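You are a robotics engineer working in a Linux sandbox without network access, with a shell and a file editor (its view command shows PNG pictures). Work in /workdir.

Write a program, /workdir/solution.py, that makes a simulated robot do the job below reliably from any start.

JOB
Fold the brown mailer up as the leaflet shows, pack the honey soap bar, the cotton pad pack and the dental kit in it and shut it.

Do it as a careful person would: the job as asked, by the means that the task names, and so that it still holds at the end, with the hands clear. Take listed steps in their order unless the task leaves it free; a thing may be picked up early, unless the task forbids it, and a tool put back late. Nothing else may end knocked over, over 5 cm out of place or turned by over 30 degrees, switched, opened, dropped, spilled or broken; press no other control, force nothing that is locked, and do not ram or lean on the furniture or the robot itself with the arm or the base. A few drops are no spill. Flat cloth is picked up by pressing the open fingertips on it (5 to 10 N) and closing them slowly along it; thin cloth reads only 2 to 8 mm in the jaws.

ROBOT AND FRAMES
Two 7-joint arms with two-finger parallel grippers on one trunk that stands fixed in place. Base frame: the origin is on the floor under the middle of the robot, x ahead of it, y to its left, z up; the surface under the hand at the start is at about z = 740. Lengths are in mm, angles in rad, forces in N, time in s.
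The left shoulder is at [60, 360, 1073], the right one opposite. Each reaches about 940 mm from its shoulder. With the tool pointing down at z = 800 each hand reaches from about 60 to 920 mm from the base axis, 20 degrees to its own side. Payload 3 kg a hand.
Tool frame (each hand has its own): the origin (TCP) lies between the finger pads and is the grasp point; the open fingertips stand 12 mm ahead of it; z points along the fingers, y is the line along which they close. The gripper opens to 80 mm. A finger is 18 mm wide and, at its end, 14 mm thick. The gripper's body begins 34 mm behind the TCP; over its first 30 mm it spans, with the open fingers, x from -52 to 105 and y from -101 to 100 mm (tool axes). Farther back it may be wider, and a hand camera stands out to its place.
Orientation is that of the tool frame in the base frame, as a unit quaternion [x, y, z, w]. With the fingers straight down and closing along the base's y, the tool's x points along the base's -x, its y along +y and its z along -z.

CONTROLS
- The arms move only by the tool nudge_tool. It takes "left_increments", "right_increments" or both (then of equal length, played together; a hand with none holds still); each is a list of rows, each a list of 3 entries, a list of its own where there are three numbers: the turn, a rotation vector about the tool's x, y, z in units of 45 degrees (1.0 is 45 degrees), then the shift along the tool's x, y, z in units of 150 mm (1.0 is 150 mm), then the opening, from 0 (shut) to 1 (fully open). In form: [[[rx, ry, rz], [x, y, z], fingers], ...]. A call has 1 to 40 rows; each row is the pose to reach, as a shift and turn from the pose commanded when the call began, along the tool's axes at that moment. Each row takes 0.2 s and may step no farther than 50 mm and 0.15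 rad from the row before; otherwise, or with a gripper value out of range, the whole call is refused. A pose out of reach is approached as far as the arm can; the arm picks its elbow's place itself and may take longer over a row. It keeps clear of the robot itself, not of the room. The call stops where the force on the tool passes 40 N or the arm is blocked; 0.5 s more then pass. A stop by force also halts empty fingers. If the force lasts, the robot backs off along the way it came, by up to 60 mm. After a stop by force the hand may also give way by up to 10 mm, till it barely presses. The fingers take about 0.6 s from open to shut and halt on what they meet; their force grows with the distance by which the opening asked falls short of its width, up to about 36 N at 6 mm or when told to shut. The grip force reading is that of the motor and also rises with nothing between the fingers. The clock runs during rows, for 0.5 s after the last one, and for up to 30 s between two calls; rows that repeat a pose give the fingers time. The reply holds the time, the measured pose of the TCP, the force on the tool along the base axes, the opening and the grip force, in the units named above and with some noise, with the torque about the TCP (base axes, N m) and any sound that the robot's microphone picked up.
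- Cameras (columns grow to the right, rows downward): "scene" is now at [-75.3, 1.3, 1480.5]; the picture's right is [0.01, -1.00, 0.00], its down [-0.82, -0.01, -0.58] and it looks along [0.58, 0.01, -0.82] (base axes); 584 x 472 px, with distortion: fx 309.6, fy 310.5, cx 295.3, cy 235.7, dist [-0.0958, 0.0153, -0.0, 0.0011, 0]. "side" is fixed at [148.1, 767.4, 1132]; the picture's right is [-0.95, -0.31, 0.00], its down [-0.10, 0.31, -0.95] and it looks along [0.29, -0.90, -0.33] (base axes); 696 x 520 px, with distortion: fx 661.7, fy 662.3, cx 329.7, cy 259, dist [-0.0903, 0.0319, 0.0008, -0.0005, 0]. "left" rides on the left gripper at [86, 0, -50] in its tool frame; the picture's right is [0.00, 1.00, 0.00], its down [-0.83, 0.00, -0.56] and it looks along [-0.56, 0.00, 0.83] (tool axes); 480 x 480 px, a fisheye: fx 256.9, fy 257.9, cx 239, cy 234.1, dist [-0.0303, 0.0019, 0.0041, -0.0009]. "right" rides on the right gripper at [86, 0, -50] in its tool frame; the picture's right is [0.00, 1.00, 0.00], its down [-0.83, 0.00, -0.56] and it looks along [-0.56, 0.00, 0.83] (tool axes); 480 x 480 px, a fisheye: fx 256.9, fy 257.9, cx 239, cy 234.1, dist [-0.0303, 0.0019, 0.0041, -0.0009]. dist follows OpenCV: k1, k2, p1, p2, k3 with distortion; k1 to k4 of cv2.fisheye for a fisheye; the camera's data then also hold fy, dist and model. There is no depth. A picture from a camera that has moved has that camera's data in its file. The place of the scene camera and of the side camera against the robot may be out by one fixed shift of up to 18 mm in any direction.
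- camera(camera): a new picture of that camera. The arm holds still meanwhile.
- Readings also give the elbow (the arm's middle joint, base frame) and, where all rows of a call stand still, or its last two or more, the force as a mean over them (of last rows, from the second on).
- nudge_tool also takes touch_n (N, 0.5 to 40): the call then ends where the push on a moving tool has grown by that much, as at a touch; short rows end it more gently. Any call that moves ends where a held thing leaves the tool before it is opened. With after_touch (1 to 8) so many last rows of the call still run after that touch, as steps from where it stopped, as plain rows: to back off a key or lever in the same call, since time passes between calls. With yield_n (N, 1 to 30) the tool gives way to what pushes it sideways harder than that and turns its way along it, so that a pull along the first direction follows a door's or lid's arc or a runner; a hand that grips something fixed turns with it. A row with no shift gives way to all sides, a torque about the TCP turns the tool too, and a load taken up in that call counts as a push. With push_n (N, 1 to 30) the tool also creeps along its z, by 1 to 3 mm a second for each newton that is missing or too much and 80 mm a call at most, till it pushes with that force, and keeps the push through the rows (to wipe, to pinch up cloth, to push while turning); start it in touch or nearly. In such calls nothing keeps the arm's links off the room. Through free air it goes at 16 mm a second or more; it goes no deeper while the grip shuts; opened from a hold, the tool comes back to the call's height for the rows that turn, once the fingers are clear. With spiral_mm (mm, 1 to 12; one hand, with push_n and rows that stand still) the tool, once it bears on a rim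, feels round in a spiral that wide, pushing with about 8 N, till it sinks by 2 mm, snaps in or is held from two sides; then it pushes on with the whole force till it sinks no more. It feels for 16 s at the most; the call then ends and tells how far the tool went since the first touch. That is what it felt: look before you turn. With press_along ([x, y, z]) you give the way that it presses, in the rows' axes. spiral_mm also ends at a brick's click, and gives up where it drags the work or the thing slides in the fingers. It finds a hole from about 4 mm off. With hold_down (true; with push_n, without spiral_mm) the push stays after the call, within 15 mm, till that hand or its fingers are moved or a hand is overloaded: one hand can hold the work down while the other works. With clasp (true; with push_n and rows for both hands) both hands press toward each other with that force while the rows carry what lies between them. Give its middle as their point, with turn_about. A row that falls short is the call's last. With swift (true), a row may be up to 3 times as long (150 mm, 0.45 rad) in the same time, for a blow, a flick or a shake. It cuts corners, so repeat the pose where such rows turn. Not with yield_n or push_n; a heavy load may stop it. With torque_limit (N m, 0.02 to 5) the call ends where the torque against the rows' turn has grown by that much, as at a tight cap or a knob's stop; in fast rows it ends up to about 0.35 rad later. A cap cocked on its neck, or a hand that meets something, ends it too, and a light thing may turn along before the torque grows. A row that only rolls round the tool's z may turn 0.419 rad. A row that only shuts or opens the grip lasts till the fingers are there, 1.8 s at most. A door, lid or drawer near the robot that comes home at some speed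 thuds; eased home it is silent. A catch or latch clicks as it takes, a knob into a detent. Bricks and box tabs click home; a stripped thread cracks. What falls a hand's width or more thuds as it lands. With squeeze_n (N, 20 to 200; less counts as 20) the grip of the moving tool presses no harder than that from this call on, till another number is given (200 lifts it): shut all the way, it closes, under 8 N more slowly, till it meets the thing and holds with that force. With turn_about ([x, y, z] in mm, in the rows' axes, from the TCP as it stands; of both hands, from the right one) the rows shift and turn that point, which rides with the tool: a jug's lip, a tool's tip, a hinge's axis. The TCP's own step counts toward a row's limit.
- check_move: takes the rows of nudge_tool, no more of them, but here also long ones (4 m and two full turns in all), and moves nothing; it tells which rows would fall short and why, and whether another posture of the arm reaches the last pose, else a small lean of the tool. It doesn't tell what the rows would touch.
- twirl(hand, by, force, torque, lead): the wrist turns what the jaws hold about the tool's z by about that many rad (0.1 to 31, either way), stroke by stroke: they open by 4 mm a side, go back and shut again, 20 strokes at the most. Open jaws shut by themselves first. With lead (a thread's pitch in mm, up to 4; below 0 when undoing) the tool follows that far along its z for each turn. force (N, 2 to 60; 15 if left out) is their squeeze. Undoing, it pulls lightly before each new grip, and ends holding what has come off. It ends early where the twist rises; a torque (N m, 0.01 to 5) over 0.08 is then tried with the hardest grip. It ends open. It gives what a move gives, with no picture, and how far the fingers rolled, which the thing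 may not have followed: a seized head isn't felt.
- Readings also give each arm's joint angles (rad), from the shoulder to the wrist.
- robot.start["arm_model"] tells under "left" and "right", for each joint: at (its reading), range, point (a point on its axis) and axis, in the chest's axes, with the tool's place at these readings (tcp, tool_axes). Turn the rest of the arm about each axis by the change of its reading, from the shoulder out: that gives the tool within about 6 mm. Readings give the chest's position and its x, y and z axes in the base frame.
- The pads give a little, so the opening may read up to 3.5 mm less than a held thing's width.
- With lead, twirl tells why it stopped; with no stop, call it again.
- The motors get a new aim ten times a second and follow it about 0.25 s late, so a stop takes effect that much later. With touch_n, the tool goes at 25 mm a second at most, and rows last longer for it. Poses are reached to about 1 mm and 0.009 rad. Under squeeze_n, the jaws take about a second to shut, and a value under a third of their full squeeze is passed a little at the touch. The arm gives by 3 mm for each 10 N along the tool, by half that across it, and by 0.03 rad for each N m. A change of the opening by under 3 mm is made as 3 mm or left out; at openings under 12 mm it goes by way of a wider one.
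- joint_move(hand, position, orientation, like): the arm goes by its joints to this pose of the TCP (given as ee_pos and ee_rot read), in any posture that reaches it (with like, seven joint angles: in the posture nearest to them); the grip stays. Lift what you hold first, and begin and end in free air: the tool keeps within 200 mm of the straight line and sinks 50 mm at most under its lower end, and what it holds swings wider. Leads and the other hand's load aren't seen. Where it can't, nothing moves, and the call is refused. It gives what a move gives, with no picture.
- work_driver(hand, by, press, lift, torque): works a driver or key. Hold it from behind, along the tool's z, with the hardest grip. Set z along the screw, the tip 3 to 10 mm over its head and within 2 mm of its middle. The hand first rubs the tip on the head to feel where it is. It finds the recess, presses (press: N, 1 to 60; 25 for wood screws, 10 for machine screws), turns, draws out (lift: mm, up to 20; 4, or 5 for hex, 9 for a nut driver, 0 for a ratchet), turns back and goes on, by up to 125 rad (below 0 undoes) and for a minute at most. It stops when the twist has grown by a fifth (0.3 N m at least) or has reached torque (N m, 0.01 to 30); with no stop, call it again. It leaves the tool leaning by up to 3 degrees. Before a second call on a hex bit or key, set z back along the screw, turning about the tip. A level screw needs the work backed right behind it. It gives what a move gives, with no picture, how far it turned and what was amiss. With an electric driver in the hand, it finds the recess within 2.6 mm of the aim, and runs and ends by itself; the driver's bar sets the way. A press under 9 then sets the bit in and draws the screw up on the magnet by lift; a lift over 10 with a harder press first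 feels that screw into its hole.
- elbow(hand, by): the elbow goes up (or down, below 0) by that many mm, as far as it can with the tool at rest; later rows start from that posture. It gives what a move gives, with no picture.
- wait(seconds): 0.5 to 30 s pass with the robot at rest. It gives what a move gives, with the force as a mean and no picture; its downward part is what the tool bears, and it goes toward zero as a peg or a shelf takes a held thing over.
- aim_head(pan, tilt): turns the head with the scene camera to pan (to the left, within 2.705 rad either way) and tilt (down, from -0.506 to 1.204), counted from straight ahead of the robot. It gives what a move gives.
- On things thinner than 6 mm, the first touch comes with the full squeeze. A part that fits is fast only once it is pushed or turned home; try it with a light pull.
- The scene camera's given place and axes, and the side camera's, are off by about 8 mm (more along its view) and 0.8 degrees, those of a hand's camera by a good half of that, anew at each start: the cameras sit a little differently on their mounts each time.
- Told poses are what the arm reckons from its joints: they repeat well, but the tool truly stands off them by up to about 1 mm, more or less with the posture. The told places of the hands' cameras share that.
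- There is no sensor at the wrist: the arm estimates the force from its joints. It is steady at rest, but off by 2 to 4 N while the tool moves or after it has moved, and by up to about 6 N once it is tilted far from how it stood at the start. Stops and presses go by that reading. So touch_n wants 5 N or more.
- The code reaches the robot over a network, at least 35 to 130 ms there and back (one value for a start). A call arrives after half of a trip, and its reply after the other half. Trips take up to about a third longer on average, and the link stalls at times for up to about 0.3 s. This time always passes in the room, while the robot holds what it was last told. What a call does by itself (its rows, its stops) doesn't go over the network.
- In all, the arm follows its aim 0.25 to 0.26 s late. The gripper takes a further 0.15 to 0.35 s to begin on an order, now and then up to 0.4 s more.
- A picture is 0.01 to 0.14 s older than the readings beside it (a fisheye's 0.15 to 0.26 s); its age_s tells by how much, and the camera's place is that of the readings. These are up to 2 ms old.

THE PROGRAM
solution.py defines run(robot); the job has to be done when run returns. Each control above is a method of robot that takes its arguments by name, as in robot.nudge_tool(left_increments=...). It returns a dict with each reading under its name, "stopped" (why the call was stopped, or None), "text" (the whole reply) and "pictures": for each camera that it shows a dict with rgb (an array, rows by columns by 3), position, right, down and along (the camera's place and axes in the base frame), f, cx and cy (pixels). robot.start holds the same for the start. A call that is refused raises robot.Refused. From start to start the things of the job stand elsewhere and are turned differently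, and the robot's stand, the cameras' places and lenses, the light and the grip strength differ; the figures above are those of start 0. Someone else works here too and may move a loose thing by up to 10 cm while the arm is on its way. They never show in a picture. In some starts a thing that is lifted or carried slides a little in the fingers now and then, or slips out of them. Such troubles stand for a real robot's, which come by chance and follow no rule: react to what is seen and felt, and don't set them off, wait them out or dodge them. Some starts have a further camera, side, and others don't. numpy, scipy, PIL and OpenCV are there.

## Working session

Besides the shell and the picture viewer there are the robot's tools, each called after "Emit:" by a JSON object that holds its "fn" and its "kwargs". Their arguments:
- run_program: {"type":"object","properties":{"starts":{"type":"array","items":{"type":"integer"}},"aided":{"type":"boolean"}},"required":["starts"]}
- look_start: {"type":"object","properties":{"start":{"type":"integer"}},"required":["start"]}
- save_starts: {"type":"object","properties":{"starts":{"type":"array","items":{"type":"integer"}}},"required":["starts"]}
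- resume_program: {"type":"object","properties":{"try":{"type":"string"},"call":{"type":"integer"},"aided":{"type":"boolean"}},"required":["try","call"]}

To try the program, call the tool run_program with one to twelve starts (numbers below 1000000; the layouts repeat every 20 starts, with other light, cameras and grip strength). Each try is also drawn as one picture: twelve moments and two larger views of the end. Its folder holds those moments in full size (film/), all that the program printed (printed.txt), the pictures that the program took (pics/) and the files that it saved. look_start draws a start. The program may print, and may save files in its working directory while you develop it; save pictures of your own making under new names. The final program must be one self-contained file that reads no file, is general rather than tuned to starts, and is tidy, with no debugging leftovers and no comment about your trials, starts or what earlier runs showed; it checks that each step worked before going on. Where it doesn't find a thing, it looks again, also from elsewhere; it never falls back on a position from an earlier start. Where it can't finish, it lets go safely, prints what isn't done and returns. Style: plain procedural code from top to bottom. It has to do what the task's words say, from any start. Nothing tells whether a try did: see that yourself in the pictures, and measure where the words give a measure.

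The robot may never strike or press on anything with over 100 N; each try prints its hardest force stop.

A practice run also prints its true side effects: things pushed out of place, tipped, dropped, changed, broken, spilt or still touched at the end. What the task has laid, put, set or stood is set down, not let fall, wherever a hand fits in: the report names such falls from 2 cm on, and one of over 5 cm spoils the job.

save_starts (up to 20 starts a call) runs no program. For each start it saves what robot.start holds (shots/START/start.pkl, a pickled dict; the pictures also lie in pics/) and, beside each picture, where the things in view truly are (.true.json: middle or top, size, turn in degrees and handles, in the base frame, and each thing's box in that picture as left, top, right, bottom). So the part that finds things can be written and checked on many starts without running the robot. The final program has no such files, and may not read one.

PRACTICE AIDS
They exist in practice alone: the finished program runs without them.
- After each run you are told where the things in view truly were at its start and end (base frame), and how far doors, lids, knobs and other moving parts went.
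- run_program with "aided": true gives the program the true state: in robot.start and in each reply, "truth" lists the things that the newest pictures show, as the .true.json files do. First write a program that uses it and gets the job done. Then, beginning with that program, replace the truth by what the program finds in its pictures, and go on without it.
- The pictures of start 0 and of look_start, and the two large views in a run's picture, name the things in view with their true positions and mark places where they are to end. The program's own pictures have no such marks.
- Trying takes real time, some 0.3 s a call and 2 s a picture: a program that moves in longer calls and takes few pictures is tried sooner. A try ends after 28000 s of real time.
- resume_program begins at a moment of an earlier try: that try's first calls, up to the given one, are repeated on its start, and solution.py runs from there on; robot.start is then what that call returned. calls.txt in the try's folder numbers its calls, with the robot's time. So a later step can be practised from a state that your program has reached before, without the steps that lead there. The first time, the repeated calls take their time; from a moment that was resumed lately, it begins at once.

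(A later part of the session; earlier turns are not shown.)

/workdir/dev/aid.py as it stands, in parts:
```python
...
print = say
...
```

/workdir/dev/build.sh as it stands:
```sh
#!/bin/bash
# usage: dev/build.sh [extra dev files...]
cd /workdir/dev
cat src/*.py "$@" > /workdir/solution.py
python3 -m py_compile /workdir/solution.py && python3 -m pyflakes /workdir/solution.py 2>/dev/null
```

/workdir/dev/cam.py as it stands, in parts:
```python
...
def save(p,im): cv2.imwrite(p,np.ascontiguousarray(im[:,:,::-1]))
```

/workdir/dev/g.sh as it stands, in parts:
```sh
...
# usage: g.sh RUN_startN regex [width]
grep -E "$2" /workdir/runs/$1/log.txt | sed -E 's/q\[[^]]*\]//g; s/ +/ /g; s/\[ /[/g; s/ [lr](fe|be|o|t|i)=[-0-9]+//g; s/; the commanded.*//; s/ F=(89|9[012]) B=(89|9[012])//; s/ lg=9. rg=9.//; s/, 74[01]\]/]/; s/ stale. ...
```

```bash
cd /workdir; ls dev; cat dev/aid.py | head -150
```

```text
# NOTES (dev only)
Box frame: origin base centre on table, X box right, Y to lid, truth yaw = direction of X. Card 3 thick. Table z=740.
Hinges: front/back wall Y=-+57.5 (65 high); ears X=+-95 (to 148); outer wall X=+-98.3, top 163.3, inner 170.1 (to 232, tabs 235); lid Y=122.4; wings X=+-87 (to 141); tuck Y=234 (to 292)
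Leaflet: 2 front+back up, 3 ears, 4 sides up, 5 roll inner, 6 wings+tuck, 7 shut (tuck inside front wall)
Hand: body x+-20..32,y+-101,z-34..-100; black box x-52..-30,y+-16,z-50..-88; camera x75..105,y+-12,z-50..-88
Starts 7, 9, 12: blank turned far. Items: soap 66x44x18 yellow, pads 58x46x17 pink, dental 105x28x17 teal; inside zone 152x88
dev/: cam.py (project/rect), mont.py (montage), lib0.py (motion)
Facts: rows that fall short reset commanded pose to reached one (text has 'out of reach'). Force stop resets BOTH hands' commands. touch at step 2mm/row on table gave 40N stop -> go slower. Press stiffness ~2N/mm.
Right hand can't go low within ~270mm of its shoulder axis. Left stretched at ~(620,-170). Two vertical hands >=200mm apart.
Experiments: cat dev/lib0.py + main(robot) > solution.py ; dev/last.sh prints log. truth in every reply (16 things only).
Run 007: friction lift of flat edge WORKS (closed vertical finger side face, tip z~1, preload>=2mm; lateral stiffness 2.3N/mm) but holder must press the BASE panel itself (else weakest crease bends). push_n+hold_down holds well. touch step .7mm/row, touch_n 5 OK.
Ideas: gripping a raised panel & turning about its hinge needs no holder (table reacts). Side wall roll: pinch double wall to click. Tuck flap must be >=106deg to enter. Dental kit along X needs lid bent back (test range).
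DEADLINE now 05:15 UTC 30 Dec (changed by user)
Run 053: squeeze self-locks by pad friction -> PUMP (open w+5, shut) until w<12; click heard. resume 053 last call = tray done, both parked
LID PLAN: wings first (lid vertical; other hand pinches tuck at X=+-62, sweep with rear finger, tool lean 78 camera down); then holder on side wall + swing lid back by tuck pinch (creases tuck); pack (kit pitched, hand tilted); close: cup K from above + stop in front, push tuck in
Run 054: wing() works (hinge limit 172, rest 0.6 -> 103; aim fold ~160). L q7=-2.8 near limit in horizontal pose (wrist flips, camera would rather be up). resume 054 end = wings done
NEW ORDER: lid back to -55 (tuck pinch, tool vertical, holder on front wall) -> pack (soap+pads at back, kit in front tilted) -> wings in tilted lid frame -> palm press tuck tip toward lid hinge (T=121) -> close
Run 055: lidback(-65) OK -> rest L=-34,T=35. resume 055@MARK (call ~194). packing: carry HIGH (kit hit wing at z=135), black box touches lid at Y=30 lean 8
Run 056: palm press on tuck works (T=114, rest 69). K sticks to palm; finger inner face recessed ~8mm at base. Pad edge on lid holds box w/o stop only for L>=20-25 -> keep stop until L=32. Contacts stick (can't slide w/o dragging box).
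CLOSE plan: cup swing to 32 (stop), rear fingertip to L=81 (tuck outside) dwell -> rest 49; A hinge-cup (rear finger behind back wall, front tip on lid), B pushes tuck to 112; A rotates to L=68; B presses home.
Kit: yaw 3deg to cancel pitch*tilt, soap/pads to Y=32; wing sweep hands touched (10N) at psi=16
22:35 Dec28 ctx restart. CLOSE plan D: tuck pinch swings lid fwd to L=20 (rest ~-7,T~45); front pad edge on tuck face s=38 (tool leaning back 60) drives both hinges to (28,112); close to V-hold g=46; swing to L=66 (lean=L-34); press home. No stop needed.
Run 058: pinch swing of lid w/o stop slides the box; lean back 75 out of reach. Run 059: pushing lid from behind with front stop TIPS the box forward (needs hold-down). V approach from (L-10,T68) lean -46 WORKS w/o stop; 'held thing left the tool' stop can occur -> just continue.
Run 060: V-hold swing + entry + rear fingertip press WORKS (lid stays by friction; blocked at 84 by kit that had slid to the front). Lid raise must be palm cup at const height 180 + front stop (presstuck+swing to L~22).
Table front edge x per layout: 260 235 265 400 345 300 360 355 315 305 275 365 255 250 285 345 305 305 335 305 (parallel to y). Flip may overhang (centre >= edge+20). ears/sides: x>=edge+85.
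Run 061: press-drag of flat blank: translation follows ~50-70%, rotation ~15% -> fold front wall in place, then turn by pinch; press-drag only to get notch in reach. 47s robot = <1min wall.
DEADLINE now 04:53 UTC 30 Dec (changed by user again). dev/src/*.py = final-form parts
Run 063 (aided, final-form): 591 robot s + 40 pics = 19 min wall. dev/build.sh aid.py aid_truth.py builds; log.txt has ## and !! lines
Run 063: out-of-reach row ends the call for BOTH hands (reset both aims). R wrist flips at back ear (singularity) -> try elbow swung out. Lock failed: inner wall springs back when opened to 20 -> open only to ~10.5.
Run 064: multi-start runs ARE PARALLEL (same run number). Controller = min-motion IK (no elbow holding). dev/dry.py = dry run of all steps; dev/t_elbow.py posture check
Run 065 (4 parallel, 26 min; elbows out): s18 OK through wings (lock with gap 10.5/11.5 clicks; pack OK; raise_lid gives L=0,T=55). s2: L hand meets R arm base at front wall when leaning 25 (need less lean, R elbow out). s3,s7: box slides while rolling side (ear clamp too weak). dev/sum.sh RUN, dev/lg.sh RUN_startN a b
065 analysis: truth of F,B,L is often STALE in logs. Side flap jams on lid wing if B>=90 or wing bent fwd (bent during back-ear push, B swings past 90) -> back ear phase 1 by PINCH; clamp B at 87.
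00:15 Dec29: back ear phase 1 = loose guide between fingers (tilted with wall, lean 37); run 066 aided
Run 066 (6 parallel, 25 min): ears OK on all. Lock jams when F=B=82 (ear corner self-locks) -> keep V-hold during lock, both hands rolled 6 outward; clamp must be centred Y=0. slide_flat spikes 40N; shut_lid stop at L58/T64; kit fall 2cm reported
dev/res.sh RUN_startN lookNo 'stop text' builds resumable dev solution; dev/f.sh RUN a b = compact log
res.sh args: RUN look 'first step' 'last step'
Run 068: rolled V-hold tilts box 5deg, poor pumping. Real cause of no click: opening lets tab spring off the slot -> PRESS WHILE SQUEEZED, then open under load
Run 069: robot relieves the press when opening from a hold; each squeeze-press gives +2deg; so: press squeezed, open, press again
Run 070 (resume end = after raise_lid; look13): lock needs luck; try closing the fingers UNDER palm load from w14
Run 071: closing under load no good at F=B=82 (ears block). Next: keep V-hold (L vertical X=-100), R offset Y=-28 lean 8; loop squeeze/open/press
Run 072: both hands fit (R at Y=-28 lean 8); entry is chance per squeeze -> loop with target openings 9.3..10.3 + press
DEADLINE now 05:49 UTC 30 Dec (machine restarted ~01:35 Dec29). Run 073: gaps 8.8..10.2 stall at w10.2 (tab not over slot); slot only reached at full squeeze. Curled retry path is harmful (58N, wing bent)
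02:15 Dec29 ctx restart; run 074: lock experiment with fine angles (dev/_x.py)
Run 074: LOCK OK both sides: pump full, open14, squeeze_n=20, press z18/15 (20N) -> click; open 13, press to seat. retry hit wing because black box at Y=67
Run 075 (aided, starts 20,21,22,24,29,31,33,35,36,39): all locks OK; lid shut on 24,29,31,33,35,39; tuck missed on 20,21,36; 22 failed front wall (after slide). pickles good for vision
075 analysis: V-hold is force-limited (box slides back 14mm, T only 104-108) -> deeper asymmetric V (44 on tuck, 56 on lid), formed at L~10, overfold 122. Disturbance = good moved 30-70mm AFTER hover look at 110mm. Front wall: right elbow must be UP (shoulder housing meets left wrist)
Run 076: deep asymmetric V works (T=112 at entry), lid stays at 91 for 60s. NEXT: vision
03:50 Dec29 ctx restart: writing vision (dev/src/c1_*.py)
Vision written (c1_fitting, c2_looking): offline place +-1mm, robust to 100mm/20deg. Tests: dev/t_track.py t_goods.py t_stress.py (dev/vt.py = bench). Build: dev/build.sh aid.py aid_vision.py (vision in control, truth logged). old src in dev/src_076
05:00 Dec29 ctx restart. Run 077 (vision in control): front fold estimate 2deg off -> finger too high (fix: first=0 when <6); holder elbow out unless notch near its shoulder; shut lid read as 84 (truth 91)
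Run 078 (aided log; starts 60-62,64-66,69-71,73,75,76): OK 60,61,64,65,66,70,71,73. Failed: 62 (tuck outside), 69 (right side lock, tray pushed), 75 (left side), 76 (raise lid; kit fell 3cm). goods: near looks only confirm; lid flush by touch
06:10 Dec29 ctx restart. 62: V-hold slid the box (T=101 at entry) -> plan: left hand presses left wall top during shut_lid. 76: picking hand hit wing (kit 224 from box) -> per-good room check; raise_lid stop approach too far back (arm-arm)
69: top strip rested on back wall's top corner (B=91.4) -> rely on retry; new curled path (outer finger pushes wall, roll -40)
Run 079 (resume 69): curled retry works at 2nd go; steady_box works
Run 080 (aided log; 82,83,84,87,88,92,94-99): 11/12 OK; 87 (layout 7) failed at turn: mailer hung on the hand
07:30 Dec29 ctx restart. 87: release after turn with elbow at its limit + wrist singular -> outer finger hooked the wall; now upright wide release (dev/t_turn.py)
clean build saved as dev/clean_081.py; run 081 = first unaided batch (100-112)
Run 081 (UNAIDED clean; 107,109,112,102,100,101,103,104,105,106,110,111): 11/12; 110 failed: soap slipped out, landed 68mm beside box, hand could not get at it -> make_room. 40N stops: 107 lock, 102 slide, 105 front wall+crease
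make_room added (untested). 101,106: first pry attempt fails silently -> run 082 front wall only
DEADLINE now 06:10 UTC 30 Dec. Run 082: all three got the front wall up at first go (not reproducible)
run 083: aided, injected drops (dev/_inj.py) on 130,128,133-139 + plain 120,122,127
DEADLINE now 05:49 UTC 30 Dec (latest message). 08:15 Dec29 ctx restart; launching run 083
Run 083: drops beside the box recovered (130,128,133-135). Drops INTO box (136-138) stay as falls, 138 lid blocked (pads on soap). 139 genuine failure at right side lock. 120,122,127 OK
added: jolt resume in move(), upright grip for curled retry, narrower fingers under side flap (128 hit the soap). run 084: injected stop after roll_side on both sides (_inj2.py)
Run 084: 12/12 with both sides interrupted (curled retry OK)
run 085: UNAIDED clean (dev/clean_085.py) on 160-171
Run 085 UNAIDED clean: 12/12 (160-171). real slips in 161 (kit), 167 (soap) recovered; 168 lid sprang back to 89.7
solution.py is a creep probe now; restore with dev/build.sh (= dev/clean_085.py)
_inj.py
_inj2.py
_res.py
_stop.py
_x.py
aid.py
aid_truth.py
aid_vision.py
build.sh
cam.py
clean_081.py
clean_085.py
dry.py
exp010.py
f.sh
g.sh
geom_truth.py
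hd.py
kin.py
last.sh
last2.sh
lg.sh
lib0.py
main_exp.py
mk.sh
mock.py
model.py
mont.py
prim.py
res.sh
seg.py
src
src_076
src_078
src_083
sum.sh
t_arms.py
t_clamp.py
t_clear.py
t_clear2.py
t_elbow.py
t_goods.py
t_goodsplace.py
t_lock.py
t_map.py
t_near.py
t_path.py
t_pic.py
t_place.py
t_reach.py
t_roll.py
t_shut.py
t_sing.py
t_stress.py
t_track.py
t_turn.py
vl.py
vt.py
x.py


# ---------------------------------------------------------------- DEV AID
import pickle, sys, traceback
TR = {}
NAMES = {'front': 'front wall', 'back': 'back wall', 'lid': 'lid', 'tuck': 'tuck flap'}
for _h in HANDS:
    NAMES.update({f'{_h} front ear': f'{_h} front ear', f'{_h} back ear': f'{_h} back ear', f'{_h} wall': f'{_h} outer wall',
                  f'{_h} top': f'{_h} wall top', f'{_h} inner': f'{_h} inner wall', f'{_h} wing': f'{_h} lid wing'})
SHORT = {k: (k[0].upper() if ' ' not in k else ''.join(w[0] for w in k.replace('wing', 'g').replace('wall', 'o').split())) for k in NAMES}
LOG = {'calls': 0, 'n': 0, 'fresh': set()}
np.set_printoptions(precision=1, suppress=True, linewidth=200)
_note = note


def true_folds():
    return {k: TR['brown mailer ' + v]['now'] for k, v in NAMES.items() if 'brown mailer ' + v in TR}


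def state():
    m = TR.get('brown mailer')
    return (' '.join(f'{SHORT[k]}={v:.0f}' for k, v in true_folds().items() if abs(v) > 1.5)
            + (f" M{[int(v) for v in m['centre']]} y{m['yaw']:.0f} t{m['tilt']}" if m else ''))


def note(reading):
    _note(reading)
    f = sys._getframe(1)
    names = []
    while f and f.f_code.co_name != 'repeat' and len(names) < 5:
        names.append(f'{f.f_code.co_name}:{f.f_lineno}' if f.f_code.co_name not in ('move', 'wait', 'send') else '')
        f = f.f_back
    extra = [l for l in reading['text'].split('\n') if not l.startswith(('clock', 'left_', 'right_', 'chest', 'head ', 'stops so', 'left joints', 'right joints'))]
    hands = ''
    if 'inside' in S and not reading.get('pictures'):
        o, T = mailer_frame()
        for h in HANDS:
            p, R = measured(h)
            F = T.T @ np.array(reading[h + '_wrist_force'])
            if p[2] < S['table'] + 240:
                hands += f" |{h[0]} {np.rint(T.T @ (p + R @ TIPS - o)).astype(int)} F{np.rint(F).astype(int)} w{width(h):.{1 if width(h) < 15 else 0}f} q{np.array(reading[h + '_joint angles'])[[2, 4, 5, 6]]}"
    LOG['file'].write(f"{LOG['calls']} t{reading['clock']:.0f} {' '.join(n for n in names if n)}{hands} {state()} {'!! ' + ' '.join(extra)[:200] if extra else ''}\n")
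    LOG['file'].flush()
    return reading


def true_place():
    m = TR['brown mailer']
    place = np.array([*m['centre'][:2], m['yaw']], float)
    return place


def keep(what, views):
    LOG['n'] += 1
    pickle.dump({'what': what, 'call': LOG['calls'], 'truth': dict(TR), 'fresh': set(LOG['fresh']),
                 'views': [{k: v for k, v in view.items() if k in ('rgb', 'name', 'position', 'told axes', 'f', 'fy', 'cx', 'cy', 'dist', 'model')} for view in views],
                 'S': {k: v for k, v in S.items() if k not in ('robot', 'reading', 'views')}}, open(f"look{LOG['n']:02d}.pkl", 'wb'))


def say(*a):
    line = ' '.join(str(x) for x in a)
    LOG['file'].write('## ' + line + '\n')
    LOG['file'].flush()


print = say


def goods_text():
    o, T = mailer_frame(true_place())
    return ' '.join(f"{n.split()[1]}{np.rint(T.T @ (np.array(TR[n]['centre']) - o)).astype(int)}y{wrap(TR[n]['yaw'] - true_place()[2], 0, 180):.0f}t{TR[n]['tilt']}" for n in GOODS if n in TR)


_run = run


class Spy:
    def __init__(self, robot):
        self.robot, self.start, self.Refused = robot, robot.start, robot.Refused

    def __getattr__(self, name):
        def call(**kw):
            LOG['calls'] += 1
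            reading = getattr(self.robot, name)(**kw)
            for t in reading.get('truth', []):
                TR[t['name']] = t
                LOG['fresh'].add(t['name'])
            return reading
        return call


def run(robot):
    LOG['file'] = open('log.txt', 'w')
    for t in robot.start.get('truth', []):
        TR[t['name']] = t
    try:
        _run(Spy(robot))
    except SystemExit:
        pass
    except Exception:
        say(traceback.format_exc()[-900:])
```

```bash
cd /workdir; ls runs/087_start174/pics | tail -30 | tr '\n' ' '; python3 - <<'E'
from PIL import Image
import glob,os
d='runs/087_start174/pics/'
sc=sorted(glob.glob(d+'*_scene.png'))[-4:]
print(sc)
W=Image.new('RGB',(1600,1200))
for i,s in enumerate(sc):
    n=int(os.path.basename(s)[:3])
    for j,c in enumerate(('scene','left','right')):
        im=Image.open(f'{d}{n+j:03d}_{c}.png').convert('RGB')
        if c=='scene': im=im.crop((285,130,435,280)).resize((400,400),Image.LANCZOS)
        else: im=im.crop((110,150,370,410)).resize((400,400),Image.LANCZOS)
        W.paste(im,(400*i,400*j))
W.save('/tmp/v174.png')
E
```

```text
328_scene.json 328_scene.png 329_left.json 329_left.png 330_right.json 330_right.png 341_scene.json 341_scene.png 342_left.json 342_left.png 343_right.json 343_right.png 373_scene.json 373_scene.png 374_left.json 374_left.png 375_right.json 375_right.png 399_scene.json 399_scene.png 400_left.json 400_left.png 401_right.json 401_right.png 419_scene.json 419_scene.png 420_left.json 420_left.png 421_right.json 421_right.png ['runs/087_start174/pics/341_scene.png', 'runs/087_start174/pics/373_scene.png', 'runs/087_start174/pics/399_scene.png', 'runs/087_start174/pics/419_scene.png']
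```

View /tmp/v174.png

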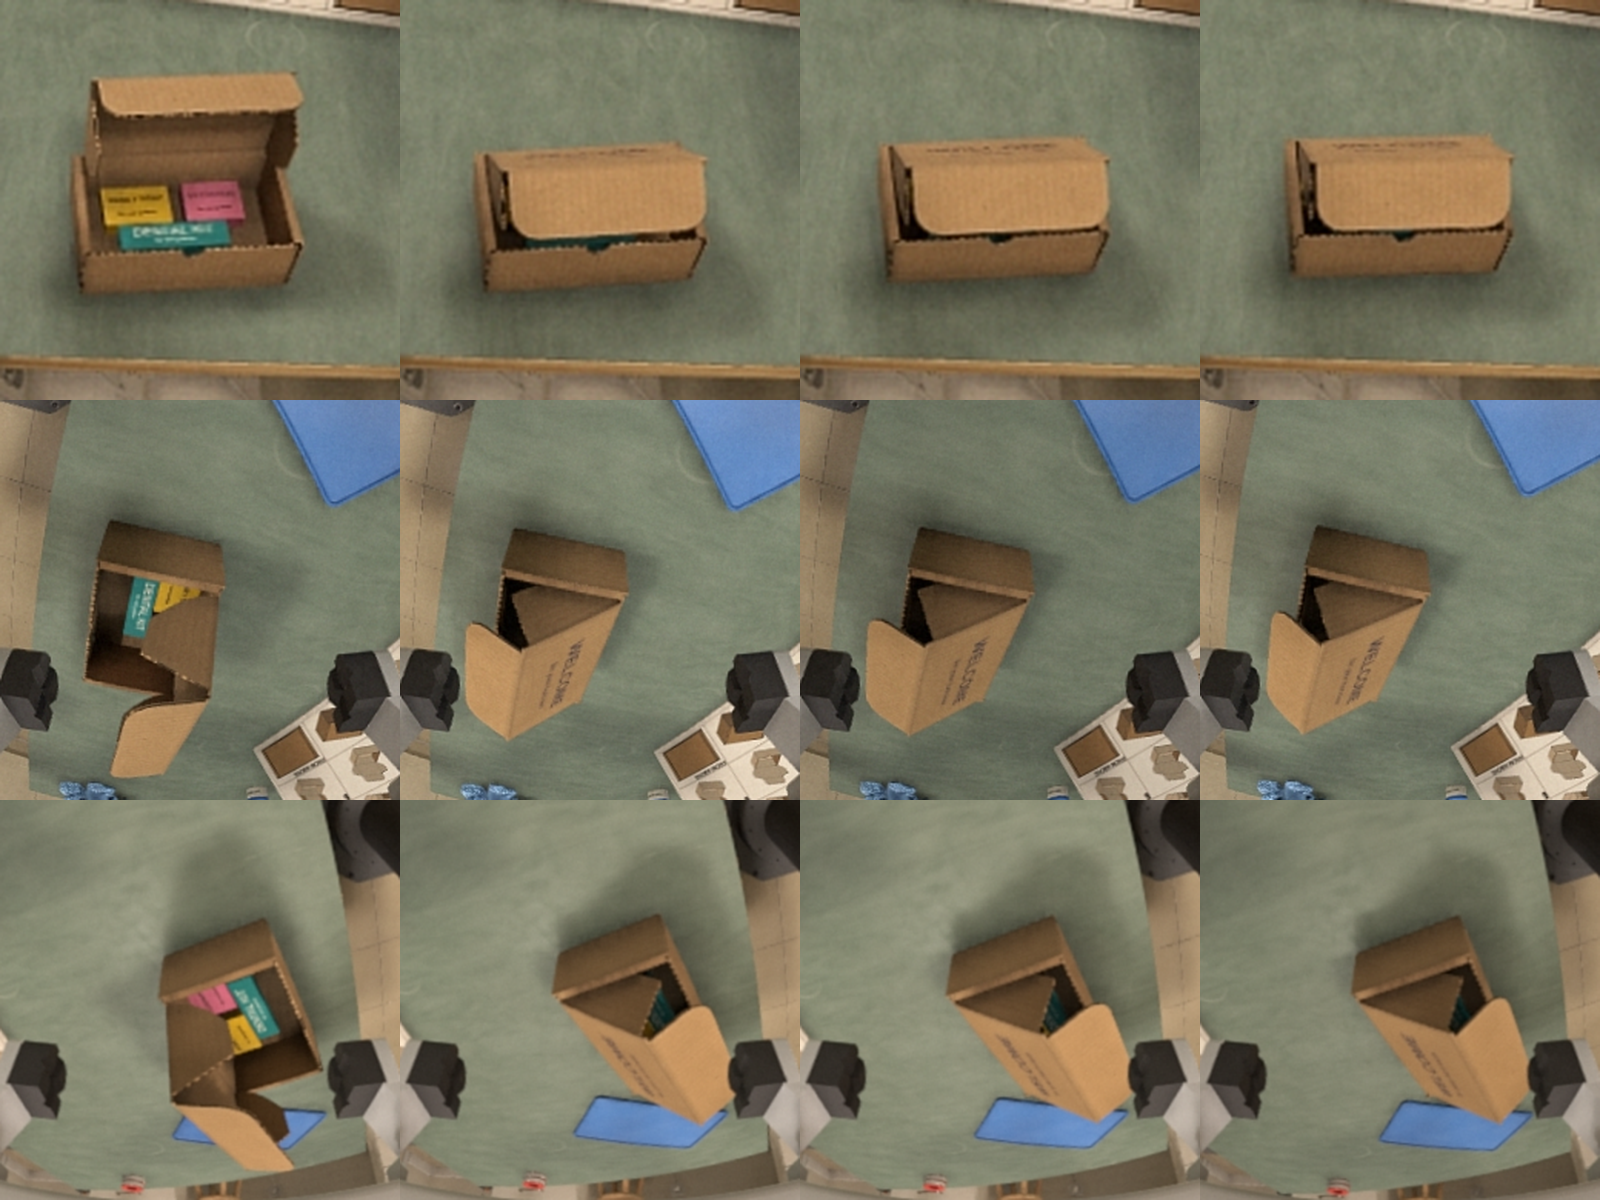

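```bash
cd /workdir && python3 - <<'E'
from PIL import Image
import glob,os
d='runs/087_start173/pics/'
sc=sorted(glob.glob(d+'*_scene.png'))[-7:-2]
print(sc)
W=Image.new('RGB',(1500,900))
for i,s in enumerate(sc):
    n=int(os.path.basename(s)[:3])
    for j,c in enumerate(('scene','left','right')):
        im=Image.open(f'{d}{n+j:03d}_{c}.png').convert('RGB')
        if c=='scene': im=im.crop((285,130,435,280)).resize((300,300),Image.LANCZOS)
        else: im=im.crop((130,170,350,390)).resize((300,300),Image.LANCZOS)
        W.paste(im,(300*i,300*j))
W.save('/tmp/v173.png')
E
cat dev/aid_vision.py; cat dev/res.sh; cat dev/_res.py
```

```text
['runs/087_start173/pics/268_scene.png', 'runs/087_start173/pics/288_scene.png', 'runs/087_start173/pics/302_scene.png', 'runs/087_start173/pics/315_scene.png', 'runs/087_start173/pics/328_scene.png']


_look, _survey, _find_good, _repeat, _fit_mailer, _shoot = look, survey, find_good, repeat, fit_mailer, shoot
LOG['shots'], LOG['what'] = [], ['start']


def errors():
    if 'brown mailer' not in TR:
        return 'seen ' + ' '.join(f'{SHORT[k]}={v:.0f}' for k, v in S['fold'].items() if abs(v) > 4) + f" M{S['place']}"
    tp = true_place()
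    e = rz(tp[2]).T @ np.array([*(S['place'][:2] - tp[:2]), 0])
    return (state() + f" err{e[:2]}y{wrap(S['place'][2] - tp[2]):.1f} "
            + ' '.join(f"{SHORT[k]}{S['fold'][k] - v:+.0f}" for k, v in true_folds().items()
                       if 'brown mailer ' + NAMES[k] in LOG['fresh'] and abs(S['fold'][k] - v) > (3 if ' ' not in k else 8)))


def shoot(camera):
    LOG['shots'] = LOG['shots'][-6:] + [_shoot(camera)]
    return LOG['shots'][-1]


def fit_mailer(views, outcomes):
    result = _fit_mailer(views, outcomes)
    LOG['found'].append(f'{result[1]:.2f}')
    return result


def look(outcomes=()):
    LOG['fresh'], LOG['found'] = set(), []
    try:
        _look(outcomes)
    finally:
        what = LOG['what'][-1]
        keep(what, S['views'])
        say(f"LOOK{LOG['n']} c{LOG['calls']} t{S['reading']['clock']:.0f} {what}:", errors(), 'q', *LOG['found'],
            goods_text() if TR and ('pack' in what or 'lid' in what or 'tuck' in what) else '')


def survey():
    _survey()
    keep('survey', LOG['shots'])
    say('SURVEY', errors(), f"z{S['table']:.1f}", 'slide', slide_needed())


def find_good(name, views, expected=None):
    g = _find_good(name, views, expected)
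    if expected:
        keep('hover ' + name, views)
    e = g['top'] - TR[name]['centre'] - Z * GOODS[name][2] / 2 if g and name in TR else np.zeros(3)
    LOG['file'].write(f"{'## ' if not g or np.abs(e).max() > 7 else ''}good {name} {len(views)} {e} {g and (g['state'][:4], g['width'])}\n")
    return g


def repeat(what, *a, **k):
    LOG['what'].append(what)
    try:
        return _repeat(what, *a, **k)
    finally:
        LOG['what'].pop()
#!/bin/bash
# usage: res.sh RUN_startN lookNumber 'first step' 'last step' [extra files]; builds a resumable solution.py
cat > /workdir/dev/_res.py <<P


def survey():
    d = pickle.load(open('/workdir/runs/$1/look$(printf %02d $2).pkl', 'rb'))
    aim = S['aim']
    S.update(d['S'])
    S['aim'] = {h: (*aim[h][:2], d['S']['aim'][h][2]) for h in HANDS}
    TR.update({k: v for k, v in d['truth'].items()})
    look()


_logged_repeat = repeat


def repeat(what, *a, **k):
    LOG['on'] = LOG.get('on') or '$3' in what
    if not LOG['on']:
        return True
    result = _logged_repeat(what, *a, **k)
    if '$4' and '$4' in what:
        raise SystemExit
    return result
P
/workdir/dev/build.sh aid.py aid_vision.py _res.py ${@:5}
python3 -c "
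import pickle; d=pickle.load(open('/workdir/runs/$1/look$(printf %02d $2).pkl','rb')); print('resume at call',d['call'],d['what'])"


def survey():
    d = pickle.load(open('/workdir/runs/078_start69/look09.pkl', 'rb'))
    aim = S['aim']
    S.update(d['S'])
    S['aim'] = {h: (*aim[h][:2], d['S']['aim'][h][2]) for h in HANDS}
    TR.update({k: v for k, v in d['truth'].items()})
    look()


_logged_repeat = repeat


def repeat(what, *a, **k):
    LOG['on'] = LOG.get('on') or 'lock the right side' in what
    if not LOG['on']:
        return True
    result = _logged_repeat(what, *a, **k)
    if '' and '' in what:
        raise SystemExit
    return result
```

View /tmp/v173.png

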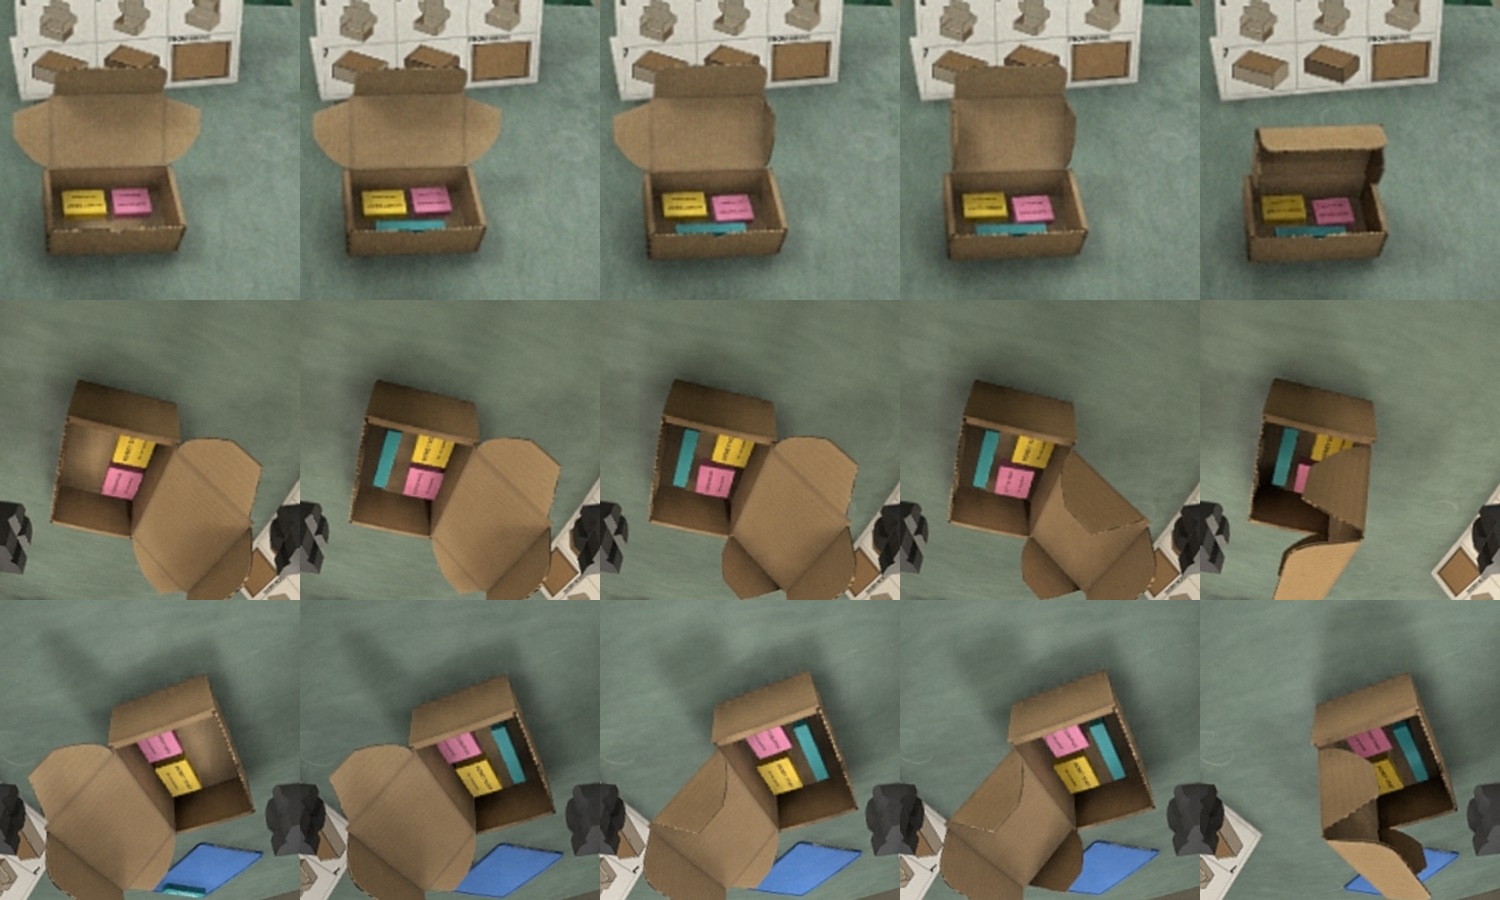

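```bash
cd /workdir && for r in runs/084_start* runs/083_start12[027] runs/080_start*; do b=$(basename $r); echo "== $b"; grep -E "shut_lid|put the tuck" $r/log.txt | sed -E 's/q\[[^]]*\]//g; s/ +/ /g; s/\[ /[/g; s/ [lr](fe|be|o|t|i)=[-0-9]+//g; s/; the commanded.*//; s/\|l [^|]*//; s/ F=(89|9[012]) B=(89|9[012])//; s/ M\[.*t0//; s/shut_lid://; s/swing:[0-9]+//; s/shut_box:[0-9]+//' | cut -c1-130 | awk 'NR>=8 && NR<=11'; done
```

```text
== 084_start140
358 t942 1372 |r [0 25 135] F[1 -1 2] w51 L=12 T=123 lg=94 rg=92 
359 t945  1373 |r [0 -13 98] F[0 2 4] w54 L=50 T=120 lg=94 rg=92 
360 t946  1374 |r [-1 -17 86] F[-1 3 4] w54 L=60 T=120 lg=94 rg=92 
361 t949 1379 |r [-1 -17 85] F[-2 3 4] w54 L=60 T=120 lg=94 rg=92 
== 084_start142
373 t987 1372 |r [0 25 135] F[0 -1 4] w51 L=12 T=122 lg=93 rg=92 
374 t990  1373 |r [0 -12 98] F[-2 -1 5] w55 L=48 T=121 lg=93 rg=92 
375 t992  1374 |r [-1 -17 85] F[1 -3 2] w55 L=58 T=121 lg=93 rg=92 
376 t994 1379 |r [-1 -16 85] F[0 -3 2] w55 L=58 T=121 lg=93 rg=92 
== 084_start143
351 t941 1372 |r [0 26 135] F[1 -2 2] w52 L=12 T=121 lg=93 rg=92 
352 t944  1373 |r [-1 -13 98] F[-1 3 5] w54 L=49 T=120 lg=93 rg=92 
353 t946  1374 |r [0 -18 86] F[-1 1 3] w54 L=59 T=120 lg=93 rg=92 
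354 t948 1379 |r [0 -18 86] F[-1 0 3] w54 L=59 T=120 lg=93 rg=92 
== 084_start146
375 t1007 1372 |r [0 25 135] F[-1 -1 3] w54 L=13 T=118 lg=93 rg=91 
376 t1010  1373 |r [0 -12 98] F[-1 1 6] w54 L=50 T=118 lg=93 rg=91 
377 t1012  1374 |r [0 -16 86] F[-2 1 5] w54 L=59 T=119 lg=93 rg=91 
378 t1014 1379 |r [0 -16 85] F[-2 1 5] w54 L=59 T=118 lg=93 rg=91 
== 084_start147
371 t1001 1372 |r [0 25 135] F[1 -2 3] w52 L=12 T=121 lg=91 rg=93 
372 t1004  1373 |r [0 -12 98] F[-1 3 5] w54 L=48 T=121 lg=91 rg=93 
373 t1006  1374 |r [0 -16 86] F[0 4 4] w54 L=59 T=121 lg=91 rg=93 
374 t1008 1379 |r [0 -16 86] F[0 4 4] w54 L=59 T=121 lg=91 rg=93 
== 084_start148
342 t913 1372 |r [0 24 134] F[0 0 1] w51 L=12 T=123 lg=93 rg=93 
343 t916  1373 |r [0 -12 98] F[-1 2 4] w54 L=49 T=121 lg=93 rg=93 
344 t918  1374 |r [-1 -17 86] F[-1 2 5] w55 L=59 T=120 lg=93 rg=93 
345 t920 1379 |r [-1 -17 86] F[0 1 5] w55 L=59 T=120 lg=93 rg=93 
== 084_start150
348 t910 1372 |r [0 25 135] F[1 0 3] w52 L=12 T=122 lg=92 rg=93 
349 t913  1373 |r [0 -12 98] F[-1 4 2] w54 L=48 T=122 lg=92 rg=93 
350 t915  1374 |r [-1 -16 86] F[1 3 5] w54 L=58 T=122 lg=92 rg=93 
351 t917 1379 |r [-1 -16 86] F[1 2 4] w53 L=59 T=122 lg=92 rg=93 
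== 084_start151
358 t943 1372 |r [-1 25 135] F[-1 -3 4] w52 L=13 T=122 lg=92 rg=92 
359 t946  1373 |r [0 -13 98] F[1 -1 2] w54 L=50 T=121 lg=92 rg=92 
360 t948  1374 |r [-1 -17 86] F[0 -1 2] w54 L=60 T=121 lg=92 rg=92 
361 t950 1379 |r [-1 -17 86] F[1 -1 2] w54 L=60 T=120 lg=92 rg=92 
== 084_start152
347 t931 1372 |r [0 26 136] F[-1 -1 2] w51 L=11 T=122 lg=92 rg=92 
348 t934  1373 |r [-1 -13 98] F[0 -2 4] w55 L=49 T=119 lg=92 rg=92 
349 t936  1374 |r [-1 -17 85] F[-1 -2 1] w55 L=59 T=120 lg=92 rg=92 
350 t938 1379 |r [-1 -17 86] F[0 -3 2] w55 L=59 T=120 lg=92 rg=92 
== 084_start156
357 t940 1372 |r [0 25 135] F[0 -1 5] w51 L=11 T=121 lg=93 rg=92 
358 t943  1373 |r [-1 -13 99] F[-1 1 4] w55 L=47 T=121 lg=93 rg=92 
359 t944  1374 |r [0 -17 85] F[1 0 3] w55 L=58 T=122 lg=93 rg=92 
360 t947 1379 |r [0 -17 85] F[1 0 4] w55 L=58 T=122 lg=93 rg=92 
== 084_start157
344 t938 1372 |r [0 25 135] F[0 0 1] w53 L=12 T=120 lg=94 rg=92 
345 t941  1373 |r [0 -12 98] F[-1 1 2] w53 L=49 T=121 lg=94 rg=92 
346 t943  1374 |r [0 -16 85] F[-2 0 3] w53 L=60 T=121 lg=94 rg=92 
347 t945 1379 |r [0 -16 85] F[-1 0 3] w53 L=60 T=120 lg=94 rg=92 
== 084_start159
362 t949 1372 |r [0 25 136] F[1 -3 3] w52 L=12 T=121 lg=93 rg=92 
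363 t952  1373 |r [-1 -12 98] F[0 1 2] w55 L=48 T=121 lg=93 rg=92 
364 t954  1374 |r [0 -17 86] F[0 0 3] w55 L=58 T=121 lg=93 rg=92 
365 t956 1379 |r [0 -17 86] F[-1 -1 4] w55 L=58 T=121 lg=93 rg=92 
== 083_start120
338 t894 1348 |r [0 26 135] F[-1 -1 2] w52 L=13 T=121 lg=93 rg=94 
339 t897  1349 |r [-1 -13 98] F[1 2 4] w55 L=50 T=119 lg=93 rg=94 
340 t899  1350 |r [-1 -17 86] F[1 2 1] w55 L=60 T=119 lg=93 rg=94 
341 t901 1355 |r [-1 -17 86] F[1 1 2] w55 L=60 T=119 lg=93 rg=94 
== 083_start122
316 t840 1348 |r [0 27 136] F[0 -2 3] w52 L=11 T=120 lg=94 rg=91 
317 t843  1349 |r [0 -12 99] F[0 1 4] w53 L=49 T=120 lg=94 rg=91 
318 t844  1350 |r [-1 -17 86] F[-2 1 4] w53 L=59 T=120 lg=94 rg=91 
319 t847 1355 |r [0 -17 86] F[-1 2 4] w54 L=60 T=120 lg=94 rg=91 
== 083_start127
334 t918 1348 |r [0 26 136] F[-1 -3 3] w52 L=11 T=121 lg=92 rg=92 
335 t922  1349 |r [0 -12 98] F[-1 0 3] w55 L=48 T=121 lg=92 rg=92 
336 t923  1350 |r [-1 -17 85] F[1 0 3] w55 L=58 T=122 lg=92 rg=92 
337 t926 1355 |r [-1 -16 85] F[0 0 3] w55 L=58 T=122 lg=92 rg=92 
== 080_start82
348 t910  1335 |r [0 27 136] F[1 -1 4] w52 L=12 T=122 lg=93 rg=90 
349 t916 1336 |r [0 27 136] F[2 -1 4] w52 L=12 T=122 lg=93 rg=90 
350 t919  1337 |r [-1 -12 98] F[0 0 4] w55 L=49 T=120 lg=93 rg=90 
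351 t920  1338 |r [-1 -17 86] F[0 0 4] w55 L=59 T=120 lg=93 rg=90 
== 080_start83
305 t828  1335 |r [0 26 135] F[-1 0 2] w52 L=12 T=122 lg=93 rg=94 
306 t834 1336 |r [0 27 135] F[0 0 2] w52 L=12 T=122 lg=93 rg=94 
307 t837  1337 |r [0 -12 98] F[-1 1 2] w54 L=49 T=122 lg=93 rg=94 
308 t839  1338 |r [0 -16 85] F[0 1 2] w54 L=59 T=122 lg=93 rg=94 
== 080_start84
307 t848  1335 |r [0 26 135] F[-1 -2 5] w52 L=12 T=122 lg=91 rg=93 
308 t854 1336 |r [0 26 135] F[-1 -2 4] w52 L=12 T=122 lg=91 rg=93 
309 t857  1337 |r [0 -12 98] F[-1 -1 6] w54 L=49 T=120 lg=91 rg=93 
310 t859  1338 |r [0 -17 86] F[-4 1 4] w55 L=59 T=120 lg=91 rg=93 
== 080_start87
== 080_start88
325 t882  1335 |r [0 25 136] F[-1 1 5] w53 L=12 T=121 lg=93 rg=93 
326 t888 1336 |r [0 25 136] F[-1 1 5] w53 L=12 T=121 lg=93 rg=93 
327 t891  1337 |r [0 -13 99] F[0 -1 8] w53 L=49 T=121 lg=93 rg=93 
328 t893  1338 |r [0 -17 86] F[1 0 4] w53 L=60 T=121 lg=93 rg=93 
== 080_start92
333 t880  1335 |r [0 26 136] F[-1 -1 2] w51 L=11 T=121 lg=93 rg=93 
334 t886 1336 |r [0 26 136] F[-1 -1 2] w51 L=11 T=121 lg=93 rg=93 
335 t889  1337 |r [0 -13 98] F[0 0 4] w55 L=50 T=118 lg=93 rg=93 
336 t890  1338 |r [0 -17 85] F[-1 0 4] w55 L=60 T=119 lg=93 rg=93 
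== 080_start94
356 t930  1335 |r [0 27 135] F[3 -1 2] w51 L=11 T=123 lg=93 rg=92 
357 t936 1336 |r [0 27 135] F[3 -1 2] w51 L=12 T=123 lg=93 rg=92 
358 t939  1337 |r [0 -13 97] F[0 0 4] w54 L=50 T=120 lg=93 rg=92 
359 t941  1338 |r [0 -17 85] F[4 -1 3] w54 L=60 T=120 lg=93 rg=92 
== 080_start95
306 t840  1335 |r [0 27 135] F[-3 -3 2] w54 L=12 T=121 lg=93 rg=92 
307 t846 1336 |r [0 27 135] F[-3 -3 2] w54 L=12 T=121 lg=93 rg=92 
308 t849  1337 |r [0 -12 98] F[1 2 2] w54 L=49 T=121 lg=93 rg=92 
309 t850  1338 |r [0 -17 85] F[2 1 3] w54 L=59 T=121 lg=93 rg=92 
== 080_start96
309 t845  1335 |r [-1 27 136] F[-2 -2 1] w54 L=12 T=120 lg=93 rg=92 
310 t850 1336 |r [-1 27 136] F[-2 -2 1] w54 L=12 T=120 lg=93 rg=92 
311 t854  1337 |r [0 -13 98] F[-1 -1 4] w54 L=50 T=119 lg=93 rg=92 
312 t855  1338 |r [-1 -17 85] F[0 -2 5] w54 L=61 T=119 lg=93 rg=92 
== 080_start97
307 t811  1335 |r [0 27 136] F[0 -2 3] w54 L=12 T=120 lg=92 rg=93 
308 t816 1336 |r [0 27 136] F[1 -2 3] w54 L=12 T=120 lg=92 rg=93 
309 t820  1337 |r [0 -13 98] F[0 0 2] w54 L=50 T=120 lg=92 rg=93 
310 t821  1338 |r [0 -17 85] F[1 -2 2] w54 L=60 T=120 lg=92 rg=93 
== 080_start98
306 t816  1335 |r [0 28 136] F[1 -1 3] w54 L=12 T=120 lg=91 rg=93 
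307 t822 1336 |r [0 28 136] F[1 -1 3] w54 L=12 T=120 lg=91 rg=93 
308 t825  1337 |r [0 -13 98] F[1 -2 2] w54 L=50 T=120 lg=91 rg=93 
309 t826  1338 |r [0 -17 85] F[0 0 0] w54 L=60 T=120 lg=91 rg=93 
== 080_start99
308 t831  1335 |r [0 26 136] F[-3 -3 4] w53 L=12 T=121 lg=94 rg=92 
309 t836 1336 |r [0 26 136] F[-3 -3 4] w53 L=12 T=121 lg=94 rg=92 
310 t840  1337 |r [-1 -12 99] F[-1 -1 4] w53 L=50 T=120 lg=94 rg=92 
311 t841  1338 |r [-1 -16 86] F[1 -1 4] w53 L=61 T=120 lg=94 rg=92 
```

```bash
cd /workdir && dev/build.sh aid.py aid_vision.py && echo built
```

```text
(no output)
```

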